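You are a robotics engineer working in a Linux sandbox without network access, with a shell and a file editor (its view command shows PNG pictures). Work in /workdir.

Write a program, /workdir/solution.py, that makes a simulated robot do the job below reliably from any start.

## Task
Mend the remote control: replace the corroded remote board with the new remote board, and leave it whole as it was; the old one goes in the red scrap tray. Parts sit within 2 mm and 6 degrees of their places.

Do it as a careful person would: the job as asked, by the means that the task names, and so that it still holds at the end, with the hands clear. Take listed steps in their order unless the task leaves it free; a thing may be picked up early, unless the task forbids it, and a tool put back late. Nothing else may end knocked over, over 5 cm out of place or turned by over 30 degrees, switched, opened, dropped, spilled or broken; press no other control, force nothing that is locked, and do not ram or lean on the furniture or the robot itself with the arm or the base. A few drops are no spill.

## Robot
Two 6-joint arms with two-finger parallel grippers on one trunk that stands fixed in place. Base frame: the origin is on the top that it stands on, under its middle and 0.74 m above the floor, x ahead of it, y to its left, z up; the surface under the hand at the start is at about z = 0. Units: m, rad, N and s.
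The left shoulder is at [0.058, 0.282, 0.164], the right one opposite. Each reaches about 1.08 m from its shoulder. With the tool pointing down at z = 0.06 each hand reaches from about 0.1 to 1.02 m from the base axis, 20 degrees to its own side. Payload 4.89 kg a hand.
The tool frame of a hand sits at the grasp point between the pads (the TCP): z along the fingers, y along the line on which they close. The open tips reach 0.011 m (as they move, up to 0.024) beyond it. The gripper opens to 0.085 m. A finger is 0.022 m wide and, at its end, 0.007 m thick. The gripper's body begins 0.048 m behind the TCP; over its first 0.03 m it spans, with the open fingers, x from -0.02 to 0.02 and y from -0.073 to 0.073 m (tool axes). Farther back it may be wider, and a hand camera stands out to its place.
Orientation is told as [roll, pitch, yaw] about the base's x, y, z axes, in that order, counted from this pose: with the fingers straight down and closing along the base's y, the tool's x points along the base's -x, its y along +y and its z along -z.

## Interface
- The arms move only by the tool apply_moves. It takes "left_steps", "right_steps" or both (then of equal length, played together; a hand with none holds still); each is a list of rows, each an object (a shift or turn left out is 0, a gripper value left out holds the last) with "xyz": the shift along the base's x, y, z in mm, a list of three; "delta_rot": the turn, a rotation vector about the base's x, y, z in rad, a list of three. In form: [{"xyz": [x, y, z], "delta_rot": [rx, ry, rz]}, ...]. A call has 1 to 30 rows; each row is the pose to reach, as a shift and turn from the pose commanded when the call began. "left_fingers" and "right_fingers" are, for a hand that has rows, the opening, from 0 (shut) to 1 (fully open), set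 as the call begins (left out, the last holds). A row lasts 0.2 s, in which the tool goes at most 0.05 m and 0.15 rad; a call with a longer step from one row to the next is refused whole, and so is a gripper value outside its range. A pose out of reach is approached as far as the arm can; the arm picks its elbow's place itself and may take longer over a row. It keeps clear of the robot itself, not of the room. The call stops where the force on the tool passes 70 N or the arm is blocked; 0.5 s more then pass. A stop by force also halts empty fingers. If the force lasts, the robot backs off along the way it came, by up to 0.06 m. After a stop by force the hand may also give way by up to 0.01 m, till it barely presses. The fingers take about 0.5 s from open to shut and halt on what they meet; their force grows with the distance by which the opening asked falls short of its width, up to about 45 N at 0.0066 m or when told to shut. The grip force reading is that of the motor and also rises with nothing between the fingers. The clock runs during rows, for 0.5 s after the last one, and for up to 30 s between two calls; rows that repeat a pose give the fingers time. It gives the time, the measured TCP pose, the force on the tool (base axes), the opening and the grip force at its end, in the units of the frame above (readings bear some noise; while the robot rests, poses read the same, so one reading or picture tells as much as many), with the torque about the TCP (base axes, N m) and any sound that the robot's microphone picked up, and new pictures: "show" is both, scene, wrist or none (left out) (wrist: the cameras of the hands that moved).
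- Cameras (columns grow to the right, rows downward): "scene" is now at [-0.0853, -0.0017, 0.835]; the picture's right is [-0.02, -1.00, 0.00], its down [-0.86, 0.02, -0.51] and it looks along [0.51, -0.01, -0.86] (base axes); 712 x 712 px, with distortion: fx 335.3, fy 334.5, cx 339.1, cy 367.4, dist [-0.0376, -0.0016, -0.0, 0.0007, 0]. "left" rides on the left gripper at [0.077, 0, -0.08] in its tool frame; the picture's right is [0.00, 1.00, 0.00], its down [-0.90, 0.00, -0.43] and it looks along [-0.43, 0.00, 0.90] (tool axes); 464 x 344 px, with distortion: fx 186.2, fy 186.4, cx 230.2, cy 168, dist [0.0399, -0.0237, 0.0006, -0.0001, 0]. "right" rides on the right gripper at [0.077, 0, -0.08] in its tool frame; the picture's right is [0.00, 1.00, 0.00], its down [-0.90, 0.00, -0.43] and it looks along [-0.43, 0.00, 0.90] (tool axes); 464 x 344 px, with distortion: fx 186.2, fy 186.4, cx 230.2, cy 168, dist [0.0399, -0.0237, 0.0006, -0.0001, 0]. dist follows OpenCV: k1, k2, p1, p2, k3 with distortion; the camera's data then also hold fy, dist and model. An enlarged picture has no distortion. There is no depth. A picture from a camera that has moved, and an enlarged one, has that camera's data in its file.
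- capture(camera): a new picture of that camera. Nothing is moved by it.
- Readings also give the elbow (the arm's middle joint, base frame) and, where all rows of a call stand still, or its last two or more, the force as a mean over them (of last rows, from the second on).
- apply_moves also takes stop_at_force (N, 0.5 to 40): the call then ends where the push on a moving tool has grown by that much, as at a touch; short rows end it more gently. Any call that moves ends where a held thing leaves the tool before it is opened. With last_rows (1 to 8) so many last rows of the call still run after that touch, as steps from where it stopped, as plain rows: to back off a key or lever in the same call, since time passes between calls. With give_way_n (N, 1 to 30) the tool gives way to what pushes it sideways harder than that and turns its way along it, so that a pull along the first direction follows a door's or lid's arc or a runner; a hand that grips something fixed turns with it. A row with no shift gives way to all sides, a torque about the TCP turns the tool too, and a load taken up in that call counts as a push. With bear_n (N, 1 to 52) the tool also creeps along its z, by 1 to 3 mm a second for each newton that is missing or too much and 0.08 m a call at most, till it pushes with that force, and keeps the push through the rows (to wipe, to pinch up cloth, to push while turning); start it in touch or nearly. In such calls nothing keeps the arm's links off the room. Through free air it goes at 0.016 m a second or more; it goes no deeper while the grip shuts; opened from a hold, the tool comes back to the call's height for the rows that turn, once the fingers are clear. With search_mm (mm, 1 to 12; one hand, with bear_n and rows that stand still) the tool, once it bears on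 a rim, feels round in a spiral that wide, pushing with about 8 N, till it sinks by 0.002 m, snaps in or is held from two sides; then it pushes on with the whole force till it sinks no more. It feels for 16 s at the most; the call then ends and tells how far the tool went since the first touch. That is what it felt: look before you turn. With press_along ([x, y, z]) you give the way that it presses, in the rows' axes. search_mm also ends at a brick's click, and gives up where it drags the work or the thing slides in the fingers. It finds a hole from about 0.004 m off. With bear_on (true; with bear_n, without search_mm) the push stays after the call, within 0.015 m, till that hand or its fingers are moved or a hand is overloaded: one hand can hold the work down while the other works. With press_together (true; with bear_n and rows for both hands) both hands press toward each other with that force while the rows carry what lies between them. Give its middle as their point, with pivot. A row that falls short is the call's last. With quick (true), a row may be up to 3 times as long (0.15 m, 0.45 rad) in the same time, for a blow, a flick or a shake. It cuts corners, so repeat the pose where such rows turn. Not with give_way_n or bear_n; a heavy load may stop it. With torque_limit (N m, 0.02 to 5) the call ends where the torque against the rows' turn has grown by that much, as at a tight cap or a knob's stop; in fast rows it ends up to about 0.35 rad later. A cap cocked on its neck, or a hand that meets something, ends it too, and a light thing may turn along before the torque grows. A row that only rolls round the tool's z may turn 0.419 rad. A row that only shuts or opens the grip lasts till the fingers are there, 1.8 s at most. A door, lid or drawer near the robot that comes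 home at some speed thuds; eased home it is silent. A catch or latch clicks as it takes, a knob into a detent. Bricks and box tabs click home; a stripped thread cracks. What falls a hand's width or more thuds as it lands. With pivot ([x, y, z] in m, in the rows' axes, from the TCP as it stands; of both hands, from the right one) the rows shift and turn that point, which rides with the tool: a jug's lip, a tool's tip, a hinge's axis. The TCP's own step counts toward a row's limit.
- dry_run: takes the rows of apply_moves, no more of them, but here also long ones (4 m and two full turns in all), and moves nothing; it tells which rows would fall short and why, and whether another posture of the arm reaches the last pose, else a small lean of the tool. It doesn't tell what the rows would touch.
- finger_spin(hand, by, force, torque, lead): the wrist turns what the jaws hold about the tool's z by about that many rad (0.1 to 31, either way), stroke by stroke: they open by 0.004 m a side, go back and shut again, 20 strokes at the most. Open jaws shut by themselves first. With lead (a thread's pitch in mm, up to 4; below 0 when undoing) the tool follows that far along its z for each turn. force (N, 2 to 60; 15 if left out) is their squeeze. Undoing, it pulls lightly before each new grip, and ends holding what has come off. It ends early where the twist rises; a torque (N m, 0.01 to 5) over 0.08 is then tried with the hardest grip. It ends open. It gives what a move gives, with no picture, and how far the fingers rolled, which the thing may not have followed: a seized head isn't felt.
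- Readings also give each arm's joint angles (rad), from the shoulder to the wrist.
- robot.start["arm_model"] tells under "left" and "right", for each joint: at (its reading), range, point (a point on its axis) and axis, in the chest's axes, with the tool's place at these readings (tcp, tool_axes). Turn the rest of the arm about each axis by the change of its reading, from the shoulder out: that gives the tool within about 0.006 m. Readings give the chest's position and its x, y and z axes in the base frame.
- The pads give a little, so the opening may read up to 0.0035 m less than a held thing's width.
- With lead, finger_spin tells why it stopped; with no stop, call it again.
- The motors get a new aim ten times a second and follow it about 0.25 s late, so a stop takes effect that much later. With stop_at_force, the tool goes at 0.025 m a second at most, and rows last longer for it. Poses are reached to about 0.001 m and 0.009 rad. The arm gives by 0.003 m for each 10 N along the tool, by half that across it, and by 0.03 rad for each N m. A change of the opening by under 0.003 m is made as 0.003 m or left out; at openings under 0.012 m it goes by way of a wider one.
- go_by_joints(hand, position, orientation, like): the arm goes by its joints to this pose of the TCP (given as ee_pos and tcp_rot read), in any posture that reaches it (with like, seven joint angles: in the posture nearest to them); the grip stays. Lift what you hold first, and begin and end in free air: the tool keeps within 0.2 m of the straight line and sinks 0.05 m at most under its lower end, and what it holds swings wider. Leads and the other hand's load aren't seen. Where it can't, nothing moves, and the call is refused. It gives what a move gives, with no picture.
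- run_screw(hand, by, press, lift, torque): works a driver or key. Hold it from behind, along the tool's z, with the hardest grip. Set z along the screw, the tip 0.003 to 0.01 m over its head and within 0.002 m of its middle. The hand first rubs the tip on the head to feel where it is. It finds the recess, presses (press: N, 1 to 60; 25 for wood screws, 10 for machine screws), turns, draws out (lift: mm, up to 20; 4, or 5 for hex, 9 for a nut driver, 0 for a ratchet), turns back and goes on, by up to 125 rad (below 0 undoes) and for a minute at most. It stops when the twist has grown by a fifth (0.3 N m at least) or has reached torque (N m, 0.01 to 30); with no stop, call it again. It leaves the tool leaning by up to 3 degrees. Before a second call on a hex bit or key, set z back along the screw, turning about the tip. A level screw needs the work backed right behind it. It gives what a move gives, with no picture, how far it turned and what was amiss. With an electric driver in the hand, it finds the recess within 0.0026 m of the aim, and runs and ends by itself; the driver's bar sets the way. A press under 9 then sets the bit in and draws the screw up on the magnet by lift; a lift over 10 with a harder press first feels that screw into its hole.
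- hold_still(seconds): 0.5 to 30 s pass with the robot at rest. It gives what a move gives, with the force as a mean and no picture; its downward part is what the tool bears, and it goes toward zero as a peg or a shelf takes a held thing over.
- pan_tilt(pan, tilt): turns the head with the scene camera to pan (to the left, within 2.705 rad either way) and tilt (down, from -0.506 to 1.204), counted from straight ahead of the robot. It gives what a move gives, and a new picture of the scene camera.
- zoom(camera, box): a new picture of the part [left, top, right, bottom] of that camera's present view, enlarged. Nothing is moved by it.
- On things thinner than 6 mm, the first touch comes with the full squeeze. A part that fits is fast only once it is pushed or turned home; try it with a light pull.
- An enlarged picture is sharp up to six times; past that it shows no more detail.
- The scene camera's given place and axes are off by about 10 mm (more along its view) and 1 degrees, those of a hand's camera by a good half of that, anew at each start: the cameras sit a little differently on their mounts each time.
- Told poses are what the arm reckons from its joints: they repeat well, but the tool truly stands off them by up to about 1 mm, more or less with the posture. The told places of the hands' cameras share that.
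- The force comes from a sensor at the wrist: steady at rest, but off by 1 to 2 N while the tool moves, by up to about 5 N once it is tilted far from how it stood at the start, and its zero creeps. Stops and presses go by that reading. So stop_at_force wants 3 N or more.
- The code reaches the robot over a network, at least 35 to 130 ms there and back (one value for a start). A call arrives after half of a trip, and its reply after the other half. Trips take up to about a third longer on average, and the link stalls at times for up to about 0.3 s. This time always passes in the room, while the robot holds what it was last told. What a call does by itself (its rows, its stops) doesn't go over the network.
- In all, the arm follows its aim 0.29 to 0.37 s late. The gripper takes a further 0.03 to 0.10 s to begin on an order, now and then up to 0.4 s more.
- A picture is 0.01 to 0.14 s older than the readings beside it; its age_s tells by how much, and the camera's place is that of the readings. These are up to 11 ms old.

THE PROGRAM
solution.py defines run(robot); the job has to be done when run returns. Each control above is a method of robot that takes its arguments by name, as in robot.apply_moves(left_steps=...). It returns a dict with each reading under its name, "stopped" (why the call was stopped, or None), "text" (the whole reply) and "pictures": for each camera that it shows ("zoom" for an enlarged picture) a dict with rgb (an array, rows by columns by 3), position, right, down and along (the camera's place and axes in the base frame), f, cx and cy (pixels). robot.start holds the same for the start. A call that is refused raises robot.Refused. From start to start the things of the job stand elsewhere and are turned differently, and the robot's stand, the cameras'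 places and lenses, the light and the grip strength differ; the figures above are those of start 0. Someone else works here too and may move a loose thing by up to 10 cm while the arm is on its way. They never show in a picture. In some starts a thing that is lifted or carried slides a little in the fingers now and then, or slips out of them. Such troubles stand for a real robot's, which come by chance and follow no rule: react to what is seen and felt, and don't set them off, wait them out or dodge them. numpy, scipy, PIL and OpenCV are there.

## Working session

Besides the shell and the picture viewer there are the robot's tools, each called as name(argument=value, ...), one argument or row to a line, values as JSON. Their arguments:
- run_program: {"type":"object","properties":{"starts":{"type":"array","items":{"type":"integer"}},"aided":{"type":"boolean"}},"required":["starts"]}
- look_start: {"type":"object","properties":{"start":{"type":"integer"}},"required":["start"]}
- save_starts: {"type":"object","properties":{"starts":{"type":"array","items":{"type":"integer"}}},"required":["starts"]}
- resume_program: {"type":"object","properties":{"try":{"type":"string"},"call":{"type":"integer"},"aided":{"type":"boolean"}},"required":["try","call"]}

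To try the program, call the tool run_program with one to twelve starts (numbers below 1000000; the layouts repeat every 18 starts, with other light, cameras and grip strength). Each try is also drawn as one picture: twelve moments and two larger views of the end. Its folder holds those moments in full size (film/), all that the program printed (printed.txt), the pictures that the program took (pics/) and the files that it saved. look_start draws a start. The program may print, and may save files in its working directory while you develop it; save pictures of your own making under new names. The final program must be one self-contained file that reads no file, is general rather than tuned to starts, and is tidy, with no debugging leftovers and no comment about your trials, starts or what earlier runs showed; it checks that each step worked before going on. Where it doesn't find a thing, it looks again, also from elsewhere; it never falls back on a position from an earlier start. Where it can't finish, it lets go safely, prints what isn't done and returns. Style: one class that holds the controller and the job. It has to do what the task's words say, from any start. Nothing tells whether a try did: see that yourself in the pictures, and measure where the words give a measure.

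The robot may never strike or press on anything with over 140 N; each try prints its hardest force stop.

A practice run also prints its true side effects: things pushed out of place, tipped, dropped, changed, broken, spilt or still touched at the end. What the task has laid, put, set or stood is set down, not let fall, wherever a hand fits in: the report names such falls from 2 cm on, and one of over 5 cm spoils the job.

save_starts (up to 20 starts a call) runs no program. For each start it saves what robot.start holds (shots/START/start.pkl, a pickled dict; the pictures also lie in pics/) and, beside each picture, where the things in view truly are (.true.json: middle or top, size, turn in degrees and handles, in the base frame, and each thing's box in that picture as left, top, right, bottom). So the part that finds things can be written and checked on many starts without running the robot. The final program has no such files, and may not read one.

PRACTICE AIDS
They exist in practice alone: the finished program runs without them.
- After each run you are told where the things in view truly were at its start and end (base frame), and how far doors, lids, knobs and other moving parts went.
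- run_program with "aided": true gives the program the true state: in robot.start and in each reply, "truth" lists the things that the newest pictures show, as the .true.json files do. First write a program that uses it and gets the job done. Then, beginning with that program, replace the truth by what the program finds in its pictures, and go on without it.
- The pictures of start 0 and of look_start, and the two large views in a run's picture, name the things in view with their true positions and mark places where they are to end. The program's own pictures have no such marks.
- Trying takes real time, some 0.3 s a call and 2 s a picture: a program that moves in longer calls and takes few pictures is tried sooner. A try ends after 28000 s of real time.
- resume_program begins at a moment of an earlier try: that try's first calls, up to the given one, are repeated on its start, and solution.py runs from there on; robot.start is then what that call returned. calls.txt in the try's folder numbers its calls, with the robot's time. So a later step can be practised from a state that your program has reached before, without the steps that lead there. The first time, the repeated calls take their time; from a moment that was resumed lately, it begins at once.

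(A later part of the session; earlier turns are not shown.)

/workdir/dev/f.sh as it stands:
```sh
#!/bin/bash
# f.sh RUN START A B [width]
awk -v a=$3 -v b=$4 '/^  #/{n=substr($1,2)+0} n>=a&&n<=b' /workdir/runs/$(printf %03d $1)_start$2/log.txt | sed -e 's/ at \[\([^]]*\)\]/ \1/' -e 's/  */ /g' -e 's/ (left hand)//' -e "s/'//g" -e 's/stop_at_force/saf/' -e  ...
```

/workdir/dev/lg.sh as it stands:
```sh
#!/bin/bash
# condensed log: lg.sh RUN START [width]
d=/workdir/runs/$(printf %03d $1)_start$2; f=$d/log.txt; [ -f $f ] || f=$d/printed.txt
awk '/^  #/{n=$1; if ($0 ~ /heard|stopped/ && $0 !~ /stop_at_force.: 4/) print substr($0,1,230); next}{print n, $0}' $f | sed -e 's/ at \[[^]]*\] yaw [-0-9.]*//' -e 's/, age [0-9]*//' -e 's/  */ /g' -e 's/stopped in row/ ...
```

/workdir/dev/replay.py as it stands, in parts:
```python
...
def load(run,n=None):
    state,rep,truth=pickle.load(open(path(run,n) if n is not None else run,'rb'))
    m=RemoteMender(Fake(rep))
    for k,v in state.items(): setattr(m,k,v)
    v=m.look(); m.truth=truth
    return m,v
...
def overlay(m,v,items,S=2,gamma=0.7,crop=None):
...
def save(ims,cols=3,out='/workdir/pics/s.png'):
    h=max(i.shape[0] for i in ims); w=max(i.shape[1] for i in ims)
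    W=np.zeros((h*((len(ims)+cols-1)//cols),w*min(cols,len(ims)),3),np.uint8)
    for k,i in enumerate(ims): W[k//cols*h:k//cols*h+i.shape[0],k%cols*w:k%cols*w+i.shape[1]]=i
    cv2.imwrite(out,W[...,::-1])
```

```bash
cd /workdir && dev/f.sh 26 15 194 200; dev/f.sh 26 1 183 187; cd dev; cat > t2.py <<'EOF'
from replay import *
ims=[]
for run,n in (((26,15),203),((26,15),224),((26,1),212),((26,1),269),((26,10),[int(f[-7:-4]) for f in sorted(glob.glob('/workdir/runs/026_start10/look*.pkl'))][-1]),((26,11),[int(f[-7:-4]) for f in sorted(glob.glob('/workdir/runs/026_start11/look*.pkl'))][-2])):
    m,v=load(run,n)
    ims.append(overlay(m,v,[],S=2,crop=(90,20,380,310)))
save(ims,3)
EOF
python3 t2.py
```

```text
 #194 298s l n1 [0.3328 0.021 0.0656] [0.007 0.019 -2.138] F[-0.7 -0.7 0.2] w0.0336 g0.7 {show: wrist} 
 HOLD [ -0.8 -0.6 21.4 2.8 -16.9 1.7] keypad 332.2 20.9 44.2 yaw -122.6 tilt 0.3 | ERR xy [-0.8 -0.1] z 1.2 yaw 0.4 (tilt 1)
 #195 299s l n4 [0.3326 0.0209 0.0574] [0.007 0.019 -2.138] F[-0.5 -0.3 0.1] w0.0336 g0.9 {saf: 7} 
 #196 300s l n3 [0.3327 0.0212 0.053] [0.007 0.019 -2.138] F[-0.4 -0.5 -0.3] w0.0336 g1.0 {saf: 7} 
 #197 303s l n10 [0.3321 0.0211 0.0497] [0.009 0.017 -2.14] F[-0.2 -0.7 0.3] w0.034 g0.4 {saf: 4} [row 8: F
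 #198 304s l n1 [0.3321 0.0211 0.0496] [0.007 0.016 -2.136] F[-0.3 -0.4 0.3] w0.0336 g0.6 
 #199 306s l n4 [0.3321 0.0211 0.0495] [0.007 0.016 -2.136] F[-0.4 -0.5 0.1] w0.0456 g0.0 {left_fingers: 0.539} 
 #200 308s l n5 [0.333 0.0211 0.0791] [0.007 0.016 -2.136] F[-0.8 -0.4 -0.2] w0.0456 g0.1 
 #183 304s l n1 [0.2367 -0.1841 0.068] [0.002 0.002 -1.712] F[-0.2 -0.4 -1.0] w0.032 g1.2 {show: wrist} 
 HOLD [ 0.3 -0.6 22.1 2. -6.2 3.3] keypad 236.2 -183.6 45.9 yaw -98.3 tilt 0.2 | ERR xy [-0.8 -0.6] z -0.1 yaw -0.3 (tilt 0)
 #184 310s l n27 [0.3356 0.0549 0.0698] [0.002 0.002 -2.285] F[0.2 -0.7 -0.1] w0.0312 g0.1 
 #185 311s l n1 [0.3356 0.0549 0.0698] [0.002 0.002 -2.285] F[0.3 -0.7 0.0] w0.0312 g0.1 
 #186 312s l n1 [0.3356 0.0549 0.0698] [0.002 0.002 -2.285] F[0.2 -0.8 -0.1] w0.0312 g0.1 
 #187 313s l n1 [0.3356 0.0549 0.0698] [0.002 0.002 -2.285] F[0.2 -0.7 -0.2] w0.0312 g0.0 
```

View /workdir/pics/s.png

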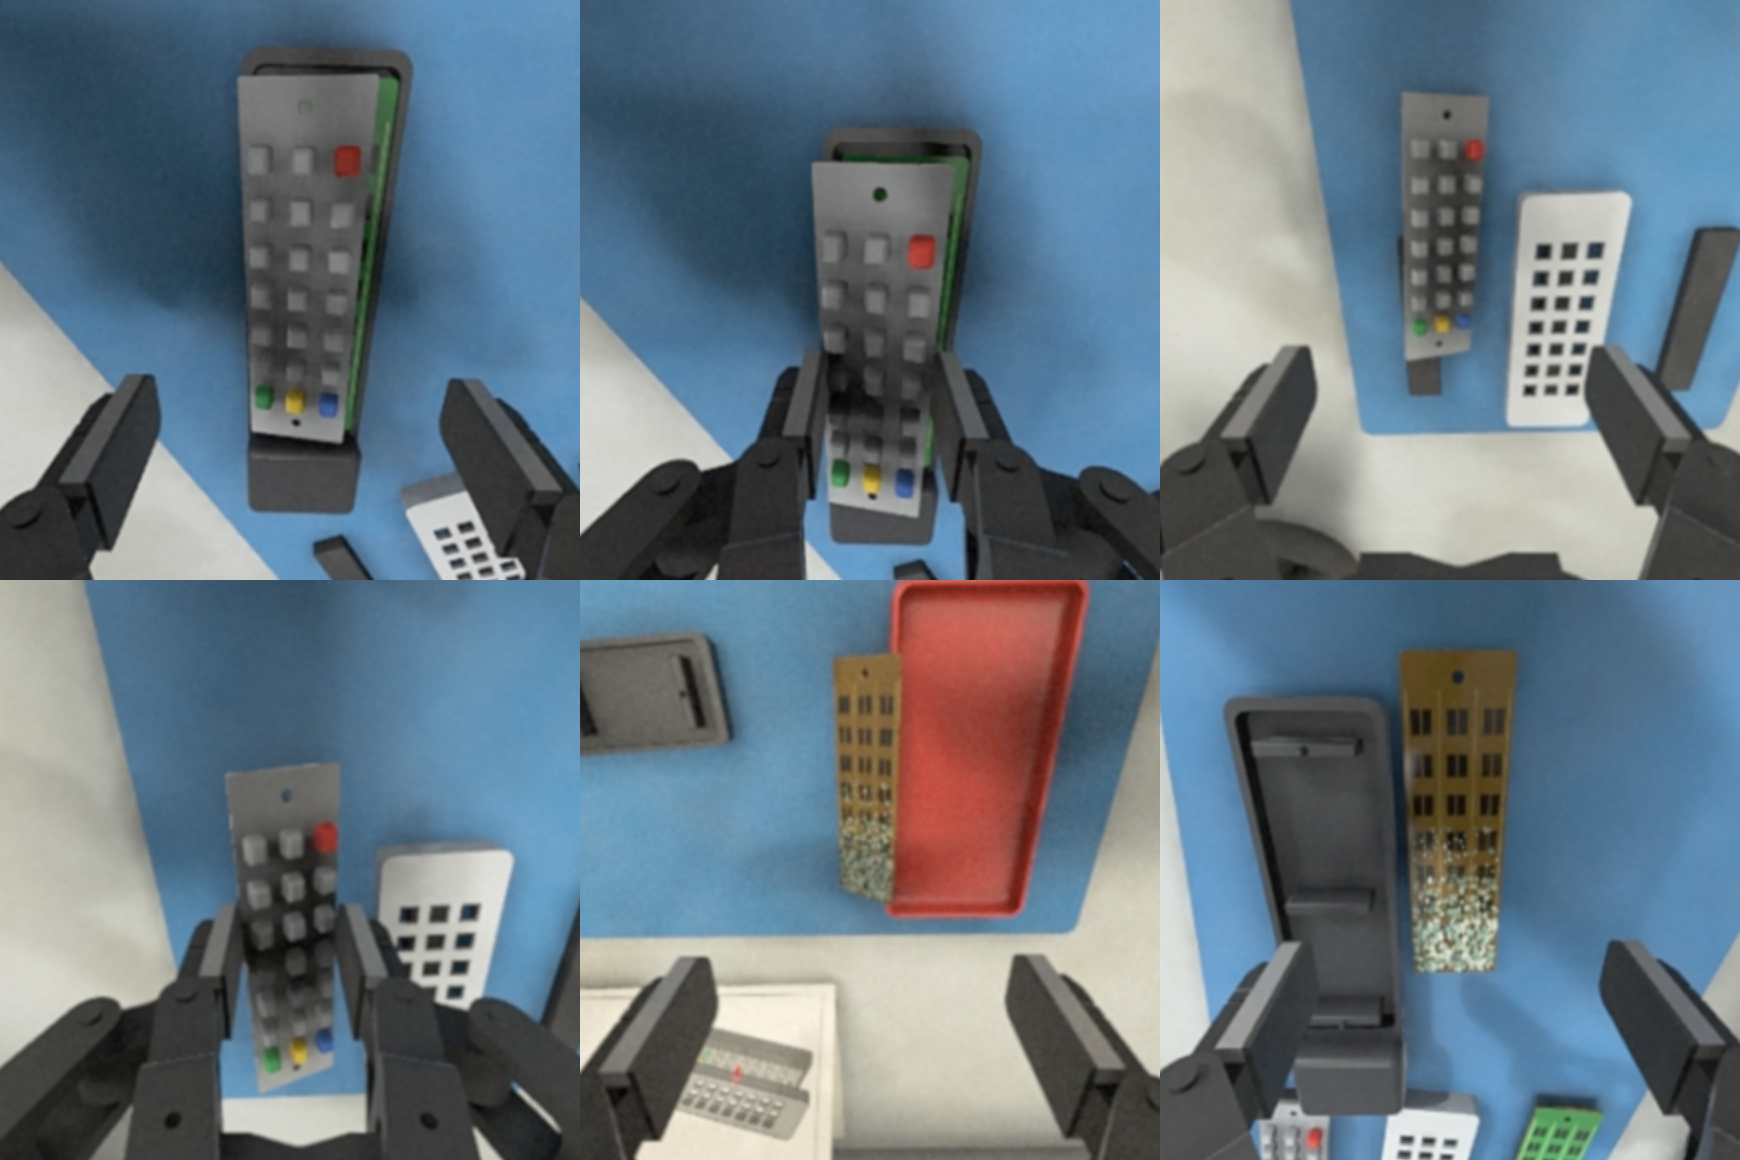

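```bash
cd /workdir && for s in 13 3; do n=$(dev/lg.sh 26 $s | grep "keypad slipped" | head -1 | sed 's/#\([0-9]*\).*/\1/'); dev/f.sh 26 $s $((n-15)) $((n-7)) 150;  dev/f.sh 26 $s $((n+1)) $((n+12)) 150 | grep -v "^ #"; echo; done; for s in 14 3; do n=$(dev/lg.sh 26 $s | grep "plate stopped short" | head -1 | sed 's/#\([0-9]*\).*/\1/'); dev/f.sh 26 $s $((n-8)) $n 150; done
```

```text
 #78 131s l n3 [0.2649 0.0961 0.0801] [0.003 -0.002 -0.789] F[0.1 -0.7 -0.5] w0.0853 g0.1 
 #79 132s l n2 [0.2519 0.1113 0.0798] [0.003 -0.002 -0.789] F[0.4 -0.2 0.2] w0.046 g0.0 {left_fingers: 0.539} 
 #80 133s l n4 [0.2517 0.1116 0.0691] [0.003 0.0 -0.789] F[0.0 -0.6 0.1] w0.046 g0.0 {saf: 7} 
 #81 135s l n5 [0.2518 0.1113 0.0583] [0.003 0.0 -0.789] F[0.0 -0.5 0.6] w0.046 g0.1 {saf: 7} 
 #82 136s l n1 [0.2518 0.1113 0.0583] [0.003 -0.002 -0.789] F[0.2 0.2 0.9] w0.046 g0.0 {show: wrist} 
 ACCEPT [0.98 0.39 0.22] keypad 251.6 111.6 27.3 yaw -45.4 tilt 0.3 | ERR xy [0.6 0.6] z 0.3 yaw 0.6 (tilt 0)
 #83 138s l n4 [0.2517 0.1113 0.0503] [0.003 -0.002 -0.789] F[0.1 0.0 0.7] w0.046 g0.1 {saf: 7} 
 #84 139s l n4 [0.2516 0.1114 0.0504] [0.003 0.0 -0.791] F[-0.2 -0.3 1.3] w0.0332 g1.7 {left_fingers: 0.387} 
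 #85 141s l n4 [0.2516 0.1115 0.0689] [0.003 0.0 -0.791] F[-0.4 -0.5 -0.1] w0.0328 g0.1 
 #86 142s l n1 [0.2516 0.1114 0.0689] [0.003 0.0 -0.791] F[-0.2 -0.6 -0.1] w0.0328 g0.1 
 REJECT [0.29 0.19 0.15] keypad 263.6 96.5 9.7 yaw -45.3 tilt 0.1 | ERR xy [ 12.6 -14.5] z -17.3 yaw -0.3 (tilt 0)
 REJECT [0.29 0.19 0.15] keypad 263.6 96.5 9.7 yaw -45.3 tilt 0.1 | ERR xy [ 12.6 -14.5] z -17.3 yaw -0.3 (tilt 0)
 ACCEPT [1.0 1.0 0.28] keypad 252.3 112.4 27.5 yaw -45.3 tilt 0.3 | ERR xy [1.3 1.4] z 0.5 yaw -0.3 (tilt 0)
 ACCEPT [0.98 0.38 0.23] keypad 252.4 112.6 27. yaw -45.3 tilt 0.3 | ERR xy [1.4 1.6] z 0.0 yaw -0.3 (tilt 0)

 #217 336s l n3 [0.2772 -0.2442 0.0795] [0.004 0.0 -1.533] F[0.1 -0.6 -1.2] w0.0848 g0.0 
 #218 337s l n2 [0.2764 -0.2237 0.0792] [0.004 -0.009 -1.532] F[0.4 -1.0 -0.9] w0.0461 g0.1 {left_fingers: 0.539} 
 #219 339s l n6 [0.2763 -0.2239 0.0565] [0.004 -0.007 -1.532] F[0.3 -0.4 0.3] w0.0461 g0.1 {saf: 7} 
 #220 340s l n5 [0.2763 -0.2239 0.0458] [0.004 -0.009 -1.532] F[0.1 -0.1 -0.1] w0.0461 g0.0 {saf: 7} 
 #221 341s l n1 [0.2762 -0.2239 0.0458] [0.004 -0.009 -1.532] F[0.0 -0.2 -0.2] w0.0461 g0.0 {show: wrist} 
 ACCEPT [0.93 0.34 0.3] keypad 276.7 -224.3 15.2 yaw -87.9 tilt 0.4 | ERR xy [-1.3 1.7] z 0.2 yaw 0.1 (tilt 0)
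 #222 343s l n5 [0.277 -0.2243 0.0365] [0.004 -0.009 -1.532] F[0.3 -0.3 0.6] w0.0461 g0.1 {saf: 7} 
 #223 345s l n4 [0.277 -0.2243 0.0368] [0.005 0.001 -1.532] F[0.1 0.3 0.9] w0.0333 g1.1 {left_fingers: 0.387} 
 #224 347s l n5 [0.2769 -0.2243 0.0687] [0.005 0.0 -1.532] F[-0.4 -0.1 -0.8] w0.0328 g0.0 
 #225 347s l n1 [0.2769 -0.2242 0.0685] [0.003 0.0 -1.532] F[0.1 -0.1 -0.8] w0.0328 g0.1 
 ACCEPT [0.96 0.44 0.25] body 287. -29. 6.9 yaw -69.5 tilt 0.0 | ERR xy [-1. 1.2] z -0.1 yaw -0.5 (tilt 0)
 ACCEPT [0.96 0.96 0.22] keypad 276.1 -224.4 15.2 yaw -88.7 tilt 0.4 | ERR xy [-0.9 1.6] z 0.2 yaw 0.3 (tilt 0)

 #227 350s l n2 [0.3008 0.0109 0.0538] [-0.002 -0.002 -1.547] F[2.1 -0.4 5.8] w0.0499 g29.4 
 #228 351s l n2 [0.3 0.0129 0.0505] [-0.002 0.014 -1.552] F[0.6 -0.2 -0.3] w0.0499 g29.3 
 #229 352s l n2 [0.3008 0.0101 0.0552] [-0.002 0.005 -1.541] F[0.9 0.1 -0.9] w0.0499 g28.9 
 #230 353s l n3 [0.3008 0.0118 0.0522] [-0.002 -0.009 -1.546] F[2.6 -0.6 4.6] w0.0499 g29.2 {saf: 7} 
 #231 354s l n2 [0.301 0.0113 0.0512] [0.0 0.011 -1.549] F[0.6 3.7 12.4] w0.0499 g28.7 
 #232 356s l n2 [0.3011 0.0112 0.0511] [0.0 0.013 -1.549] F[-0.6 4.5 18.0] w0.0499 g29.0 
 #233 357s l n2 [0.3011 0.0111 0.0511] [0.0 0.014 -1.55] F[-0.9 5.2 21.1] w0.0499 g29.4 
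 #234 358s l n2 [0.3011 0.011 0.0511] [0.0 0.014 -1.55] F[1.5 1.8 23.2] w0.0499 g28.8 
 #235 359s l n12 [0.3001 0.0109 0.051] [0.0 0.014 -1.55] F[0.6 1.7 2.6] w0.0499 g29.6 {saf: 4} [row 3: F
Trying again to snap the face plate on: the face plate stopped short of its seat.
 #288 434s l n4 [0.2885 -0.0296 0.0548] [-0.003 -0.001 -1.21] F[-1.1 1.4 5.6] w0.0499 g37.1 {saf: 7} 
 #289 435s l n2 [0.2884 -0.0295 0.0527] [-0.002 0.002 -1.215] F[1.4 -1.3 5.6] w0.0499 g37.1 
 #290 436s l n2 [0.2875 -0.0293 0.0527] [-0.002 0.007 -1.215] F[1.3 0.4 4.1] w0.0499 g36.9 
 #291 437s l n3 [0.2874 -0.0293 0.0503] [0.0 0.007 -1.215] F[0.8 2.5 9.3] w0.0499 g37.1 {saf: 7} 
 #292 438s l n2 [0.2874 -0.0294 0.0503] [0.0 0.007 -1.215] F[0.6 2.1 9.2] w0.0499 g37.4 
 #293 440s l n2 [0.2874 -0.0294 0.0502] [-0.002 0.009 -1.215] F[-2.5 2.5 13.2] w0.0499 g37.1 
 #294 441s l n2 [0.2875 -0.0295 0.0502] [-0.002 0.009 -1.215] F[-3.6 3.2 15.6] w0.0499 g37.1 
 #295 442s l n2 [0.2876 -0.0296 0.0502] [-0.002 0.011 -1.215] F[-3.2 2.9 15.6] w0.0499 g37.4 
 #296 443s l n10 [0.2876 -0.0293 0.0502] [-0.002 0.012 -1.215] F[0.1 -0.2 0.0] w0.0499 g37.3 {saf: 4} [row 3: F
Trying again to snap the face plate on: the face plate stopped short of its seat.
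```

```bash
cd /workdir; wc -l dev/main.py dev/dbg.py; sed -n 1,420p dev/main.py
```

```text
  970 dev/main.py
   95 dev/dbg.py
 1065 total
"""Mend the remote control: change its corroded board for the new one.

One hand holds the remote by its battery end while the other pulls the face plate off. That other
hand then moves the keypad aside, puts the old board in the scrap tray, fits the new board, the
keypad and the face plate, and presses the plate till it snaps. Things are found by fitting models
of their edges to the pictures; the working hand's camera is calibrated first.

Poses are 4 x 4 matrices in the base frame. A thing's origin is the middle of its underside, its x
runs along its length and its z points up. The remote's origin lies midway between its two pins,
and its x points to the battery end.
"""
from types import SimpleNamespace

import cv2
import numpy as np
from numpy.linalg import inv, norm
from scipy.optimize import least_squares
from scipy.spatial.transform import Rotation

MM = 0.001
FULL_OPENING = 0.0853
FINGERS_DOWN = np.diag([-1.0, 1.0, -1.0, 1.0])
WORK_ZONE = (0.08, 0.62, -0.45, 0.48)
JOB_BOARD_THICKNESS = 7 * MM
CARRY_HEIGHT = 41 * MM
LOOK_HEIGHT = 52 * MM

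SIZE = {name: np.array(size) * MM for name, size in {
    "job board": (600, 240, 0), "scrap tray": (170, 85, 18), "rest": (100, 20, 8),
    "remote": (185, 50, 30), "body": (185, 50, 27), "face plate": (143, 50, 11.9),
    "keypad": (130, 38, 2), "old board": (130, 38, 1.6), "new board": (130, 38, 1.6)}.items()}
BODY_MIDDLE = 20 * MM
BATTERY_END = 92 * MM
TRAY_FLOOR = 4 * MM
# Height of each part's underside over the body's, when the part is in its place.
SEAT = {"face plate": 13 * MM, "keypad": 20 * MM, "old board": 18.4 * MM, "new board": 18.4 * MM}
# Height of the fingertips over a part's underside, and the opening asked for, when it is gripped.
GRIP = {"face plate": (3.5 * MM, 40 * MM), "keypad": (-0.8 * MM, 33 * MM),
        "old board": (-2 * MM, 34 * MM), "new board": (-2 * MM, 34 * MM)}

# Weights of red, green and blue whose sum rises from the inside of an edge to its outside.
CUES = {"pale": (-1, 0, 0), "black": (-0.9, 0, 1.3), "hole": (0.6, 0.4, 0),
        "old board": (-0.15, -1, 0.45), "new board": (0, -1, 0.75),
        "pad on green": (-0.8, 1, 0), "pad on brown": (1, 0, -0.8), "red": (-1, 1, 0),
        "green": (1, -1, 0), "blue": (1, 0, -1), "yellow": (-0.5, -0.5, 1)}
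# How far a fit may stray from its guess: along and about the thing's x, y and z.
STANDING = np.array([0.02, 0.02, 0.0002, 0.0005, 0.0005, 0.1])
LOOSE = np.array([0.02, 0.02, 0.01, 0.03, 0.03, 0.1])
PINCHED = np.array([0.02, 0.02, 0.00005, 0.002, 0.03, 0.1])
SAME_HEADING = np.array([0.005, 0.005, 0.0002, 0.0005, 0.0005, 0.002])


class RemoteMender:
    """The controller and the job. InterruptedError ends one attempt, RuntimeError the job."""

    def __init__(self, robot):
        self.robot = robot
        self.reply = robot.start
        self.aims = {hand: self.tool(hand) for hand in ("left", "right")}
        self.sounds = []
        self.shapes = self.build_shapes()
        self.places = {}
        self.floor = JOB_BOARD_THICKNESS
        self.hand, self.helper = "left", "right"
        self.mount, self.calibrated = np.eye(4), False
        self.held, self.in_hand = None, None
        self.misses = 0

    # ------------------------------------------------------------------ the job

    def mend(self):
        steps = [
            ("find the parts", self.survey),
            ("calibrate the hand's camera", self.calibrate),
            ("take the face plate off", lambda: self.set_aside("face plate")),
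            ("take the keypad out", lambda: self.set_aside("keypad")),
            ("put the old board in the scrap tray", self.scrap_old_board),
            ("fit the new board", lambda: self.fit_part("new board")),
            ("fit the keypad", lambda: self.fit_part("keypad")),
            ("snap the face plate on", self.close_up)]
        for index, (what, step) in enumerate(steps):
            try:
                self.persist(what, step)
            except (RuntimeError, self.robot.Refused) as error:
                print(f"Stopped: {error}.")
                print("Not done:", "; ".join(what for what, _ in steps[index:]))
                break
        else:
            print("The remote is mended, and the old board is in the scrap tray.")
        self.withdraw()

    def persist(self, what, step):
        for _ in range(12):
            try:
                return step()
            except InterruptedError as upset:
                print(f"Trying again to {what}: {upset}.")
        raise RuntimeError(f"could not {what}")

    def survey(self):
        """Find everything from above, and give the work to the hand on the face plate's side."""
        self.park("left")
        self.park("right")
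        names = ["job board", "remote", "new board", "scrap tray"]
        for view in self.overviews():
            for name in names:
                if name not in self.places:
                    self.search(name, view)
            if "job board" in self.places and "rest 0" not in self.places:
                self.find_rests(view)
            if all(name in self.places for name in names):
                break
        else:
            raise RuntimeError("cannot see the " + ", ".join(set(names) - set(self.places)))
        if self.places["remote"][1, 0] > 0:
            self.hand, self.helper = "right", "left"
        for name, place in self.places.items():
            self.accept(name, [(place, 1)], 0)
        self.first_sight = self.places["remote"]

    def set_aside(self, name):
        if "remote" in self.places:
            self.pull_face_plate()
        self.take(name)
        self.set_down(self.free_spot(name))
        self.locate(name)
        if self.distance_to("body", self.footprint(name)).min() < 0:
            raise InterruptedError(f"the {name} still lies on the remote")

    def pull_face_plate(self):
        """The plate is snapped to a loose body, so the other hand holds the battery end down."""
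        self.grasp("remote")
        remote = self.places["body"] = self.places["remote"]
        grip = self.aims[self.hand]
        lean = remote @ self.pose((BATTERY_END, 0, 14 * MM), (0, 0.4, 0))
        hold = self.tool_at(lean @ self.pose(turn=(0, 0, np.pi)), SIZE["body"][1])
        above = hold @ self.pose((0, 0, -0.09))
        try:
            self.move(self.helper, above, **self.fingers(self.helper, 0.066))
            self.move(self.helper, hold @ self.pose((0, 0, -0.025)))
            self.approach(self.helper, hold)
            if abs(self.set_fingers(self.helper, 0) - SIZE["body"][1]) > 4 * MM:
                raise InterruptedError("the battery end is not between the fingers")
            self.sounds.clear()
            for lift in np.arange(6, 25, 6) * MM:
                self.command(self.hand, self.raised(grip, lift), 0.008)
                if "pop" in self.sounds or self.lift_since(grip) > 15 * MM:
                    del self.places["remote"]
                    for name in ("face plate", "keypad", "old board"):
                        self.places[name] = self.raised(remote, SEAT[name])
                    self.rise()
                    break
        finally:
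            if "remote" in self.places:
                self.command(self.hand, grip, 0.01)
                self.let_go()
            self.set_fingers(self.helper, 0.066)
            self.command(self.helper, above, 0.1)
            self.park(self.helper)
        if "remote" in self.places:
            raise InterruptedError("the face plate did not come off")

    def scrap_old_board(self):
        self.take("old board")
        self.locate("scrap tray")
        self.set_down(self.raised(self.places["scrap tray"], TRAY_FLOOR))
        self.locate("old board")
        if self.distance_to("scrap tray", self.footprint("old board")).max() > -2 * MM:
            raise InterruptedError("the old board does not lie inside the tray")

    def fit_part(self, name):
        self.lay_in(name, 3 * MM if name == "keypad" else 1.3 * MM)
        view = self.locate(name)
        if not self.refine("body", view, STANDING):
            self.locate("body")
        seat = self.raised(self.places["body"], SEAT[name])
        part = self.places[name] if name == "keypad" else self.facing(self.places[name], seat)
        error = self.apply(part, self.corners(name)) - self.apply(seat, self.corners(name))
        if norm(error[:, :2], axis=1).max() > 1.6 * MM or error[:, 2].max() > 1.3 * MM:
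            raise InterruptedError(f"the {name} does not sit in its place")

    def lay_in(self, name, slack):
        """Lower a part on to its seat in the body; it may come to rest so much above it."""
        if self.held is None:
            self.locate("body")
        self.take(name)
        if abs(self.in_hand[0, 3]) > 15 * MM or abs(self.in_hand[2, 0]) > 0.15:
            self.set_down(self.free_spot(name))
            raise InterruptedError(f"the {name} needed a better grip")
        if not self.sight_body():
            self.locate("body")
            self.sight_body()
        seat = self.raised(self.places["body"], SEAT[name])
        self.carry(self.raised(seat, 17 * MM))
        if not self.look().shows_hold:
            raise InterruptedError(f"the {name} cannot be made out in the fingers")
        for gap in (8.5 * MM, 4.5 * MM):
            self.approach(self.hand, self.tool_for(self.raised(seat, gap)))
        self.feel(self.tool_for(self.raised(seat, -2.5 * MM)))
        if self.held_pose()[2, 3] - seat[2, 3] > slack:
            raise InterruptedError(f"the {name} stopped short of its seat")
        self.let_go()

    def sight_body(self):
        """Held a little past its place, the load leaves the body's end in view right under the camera."""
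        self.carry(self.places["body"] @ self.pose((0.023, 0, CARRY_HEIGHT)))
        return self.refine("body", self.look(), SAME_HEADING)

    def close_up(self):
        """Lay the face plate on, then press on its margins till it snaps and lies at its old height."""
        if "remote" not in self.places:
            self.lay_in("face plate", 3.2 * MM)
            self.places["remote"] = self.places["body"]
        home = self.floor + SEAT["face plate"] + SIZE["face plate"][2]
        for force in (32, 45):
            self.locate("remote")
            self.touch_face_plate(self.places["remote"])
            self.stay(self.hand, 15, bear_n=force)
            self.move(self.hand, self.raised(self.tool(self.hand), 9 * MM), 0.03)
            if self.touch_face_plate(self.places["remote"]) < home + 0.8 * MM:
                return
        self.grasp("remote")
        self.places["body"] = self.places.pop("remote")
        raise InterruptedError("the face plate did not snap home")

    def withdraw(self):
        """Set down whatever is still held, and take both hands clear."""
        try:
            if self.held:
                self.feel(self.raised(self.tool(self.hand), -0.08), speed=0.012)
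                self.let_go()
            self.park(self.hand)
            self.park(self.helper)
        except (InterruptedError, self.robot.Refused) as error:
            print(f"The hands could not be withdrawn: {error}.")

    # ------------------------------------------------------------------ handling parts

    def take(self, name):
        """End with the part in the hand at carrying height, and with its pose in the hand known."""
        if self.held is None:
            self.grasp(name)
        self.rise()
        self.look()

    def grasp(self, name):
        """Take a part by its sides; of the remote, that part is the face plate."""
        part = "face plate" if name == "remote" else name
        (_, width, height), squeeze = SIZE[part], GRIP[part][1]
        base = self.pose((0, 0, SEAT[part] if name == "remote" else 0))
        self.locate(name)
        along, _ = self.grip_point(name, self.settled(part, self.places[name] @ base))
        over = self.tool_at(self.places[name] @ base @ self.pose((along, 0, height + 6 * MM)), width)
        self.travel(self.raised(over, 11 * MM), opening=width + 8 * MM)
        self.misses += 1
        self.approach(self.hand, over)
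        if not self.refine(name, self.look(), LOOSE):
            raise InterruptedError(f"the {name} is no longer where it was")
        place = self.settled(part, self.places[name] @ base)
        tips = self.tip_height(name, place, along)
        self.approach(self.hand, self.tool_at(place @ self.pose((along, 0, tips)), width))
        for _ in range(3):
            if abs(self.set_fingers(self.hand, squeeze) - (squeeze if part == "keypad" else width)) < 2.5 * MM:
                self.held, self.in_hand, self.misses = part, inv(self.tool(self.hand)) @ place, 0
                return
            self.set_fingers(self.hand, width + 8 * MM)
        self.rise()
        raise InterruptedError(f"the fingers did not close on the {part}")

    def settled(self, name, place):
        """A part that is seen to lie about flat on a known surface lies exactly so."""
        if place[2, 2] < np.cos(0.04):
            return place
        place = self.level(place)
        for level in (SEAT[name], 0, TRAY_FLOOR, SIZE["rest"][2]):
            if -2.2 * MM < place[2, 3] - self.floor - level < 1.2 * MM:
                place[2, 3] = self.floor + level
        return place

    def tip_height(self, name, place, along):
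        """How high over a part's underside the fingertips have to stay, for what lies under them."""
        if name == "remote":
            return GRIP["face plate"][0]
        if name == "keypad" and abs(place[2, 3] - self.floor - SEAT[name]) < 2.5 * MM:
            return 0.3 * MM
        track = [(along + x * MM, side * (SIZE[name][1] / 2 + y * MM), 0)
                 for x in (-12, -6, 0, 6, 12) for y in (1, 4, 8, 12) for side in (-1, 1)]
        points = self.apply(place, track)
        return max(GRIP[name][0], (self.relief(points, name) - points[:, 2]).max() - 0.2 * MM)

    def grip_point(self, name, place):
        """Where along a part the fingers have room, and by how much they fall short of it.

        After a miss, the next best point is given.
        """
        part = "face plate" if name == "remote" else name
        usable = max(GRIP[part][0] * 2, 0.5 * MM)
        points = [(along, max(0, self.tip_height(name, place, along) - usable))
                  for along in np.array([0, -12, 12, -24, 24, -36, 36, -48, 48]) * MM]
        points.sort(key=lambda point: point[1])
        return points[self.misses // 2 % len(points)]

    def set_down(self, place):
        self.carry(self.raised(place, 24 * MM))
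        self.look()
        self.approach(self.hand, self.tool_for(self.raised(place, 6 * MM)))
        self.feel(self.tool_for(self.raised(place, -3 * MM)))
        self.let_go()

    def let_go(self):
        name = self.held
        if name:
            self.places[name] = self.held_pose()
        self.held = None
        width = SIZE[name][1] if name else self.opening(self.hand)
        self.set_fingers(self.hand, width + 8 * MM)
        self.rise()

    def check_grip(self):
        """The soft keypad shows in the grip force, which is noisy, the other parts in the opening."""
        name = self.held
        for _ in range(8 if name == "keypad" else 2):
            if name == "keypad" and self.reply[f"{self.hand}_grip_force"] > 0.45:
                return
            if name != "keypad" and self.opening(self.hand) > SIZE[name][1] - 2.5 * MM:
                return
            self.stay(self.hand)
        place = self.level(self.held_pose())
        place[2, 3] = self.floor
        self.places[name], self.held = place, None
        raise InterruptedError(f"the {name} slipped out of the fingers")

    def free_spot(self, name):
        """A place near the remote with room for the part and the fingers, on a rest if one is free."""
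        rests = [key for key in self.places if key.startswith("rest")]
        board, body = self.places["job board"], self.places["body"]
        height = SIZE["rest"][2] if name == "keypad" else 0
        spots = [(self.places[key] @ self.pose((x, 0, height)), key)
                 for key in rests for x in (0, -8 * MM, 8 * MM, -14 * MM, 14 * MM)]
        spots += [(board @ self.pose((x, y, 0)), None)
                  for x in np.arange(-0.22, 0.221, 0.02) for y in np.arange(-0.09, 0.091, 0.015)]
        outline = self.grid(*SIZE[name][:2])
        fingers = self.grid(0.03, SIZE[name][1] + 0.03)

        def cost(spot):
            place, rest = spot
            points = self.apply(place, np.vstack([outline, fingers]))
            others = set(self.places) - {"job board", name, rest}
            room = min(self.distance_to(other, points).min() for other in others)
            margin = -self.distance_to("job board", self.apply(place, outline)).max()
            tight = max(0, 12 * MM - room) + max(0, 6 * MM - margin)
            shift = norm((place - self.places[rest])[:2, 3]) if rest else 0.1
            return 100 * tight + 5 * shift + norm((place - body)[:2, 3])

        place, rest = min(spots, key=cost)
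        if rest:
            on_rest = inv(self.places[rest]) @ place
            self.locate(rest)
            place = self.places[rest] @ on_rest
        return place

    def touch_face_plate(self, remote):
        """Rest the fingertips on the plate's margins, and tell their height."""
        opening = SIZE["keypad"][1]
        top = self.raised(remote, SEAT["face plate"] + SIZE["face plate"][2])
        self.travel(self.tool_at(self.raised(top, 16 * MM), opening), opening=opening)
        self.approach(self.hand, self.tool_at(self.raised(top, 9 * MM), opening))
        if not self.feel(self.tool_at(self.raised(top, -15 * MM), opening)):
            raise InterruptedError("the fingers did not meet the face plate")
        return self.tool(self.hand)[2, 3] - self.tip_reach(self.opening(self.hand))

    # ------------------------------------------------------------------ moving

    def side(self):
        return 1 if self.hand == "left" else -1

    def tool(self, hand):
        turn = Rotation.from_euler("xyz", self.reply[f"{hand}_tcp_rot"]).as_rotvec()
        return self.pose(self.reply[f"{hand}_ee_pos"], turn) @ FINGERS_DOWN

    def opening(self, hand):
        return self.reply[f"{hand}_gripper_width"]

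    def held_pose(self):
        return self.tool(self.hand) @ self.in_hand

    def lift_since(self, start):
        return self.tool(self.hand)[2, 3] - start[2, 3]

    @staticmethod
    def tip_reach(opening):
        """How far the fingertips stand out past the TCP; they swing on links as they close."""
        return np.sqrt(0.057 ** 2 - (opening / 2 - 0.006) ** 2) - 0.033

    def tool_at(self, place, opening):
        """The tool pose that has the fingertips at a place, closing along its y."""
        return place @ self.pose((0, 0, self.tip_reach(opening))) @ FINGERS_DOWN

    def tool_for(self, place):
        """The tool pose that brings the held part to a place."""
        return place @ inv(self.in_hand)

    def command(self, hand, goal, speed, settle=1, **options):
        """Send a hand straight to a pose; tells why it stopped, if it did.

        Rows count from the pose last commanded, which no reading tells, so it is kept track of here.
        """
        start = self.aims[hand]
        shift = goal[:3, 3] - start[:3, 3]
        turn = Rotation.from_matrix(goal[:3, :3] @ start[:3, :3].T).as_rotvec()
        count = int(max(norm(shift), 0.3 * norm(turn)) / (0.2 * speed)) + 1
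        done = np.r_[np.arange(count + 1) / count, np.ones(settle)]
        for first in range(0, len(done) - 1, 30):
            options[f"{hand}_steps"] = [
                {"xyz": (shift * part / MM).tolist(), "delta_rot": (turn * part).tolist()}
                for part in done[first + 1:first + 31] - done[first]]
            self.reply = self.robot.apply_moves(**options)
            self.sounds += [word.strip(",.;") for line in self.reply["text"].splitlines()
                            if line.startswith("heard") for word in line.split()[1:]]
            if self.reply["stopped"]:
```

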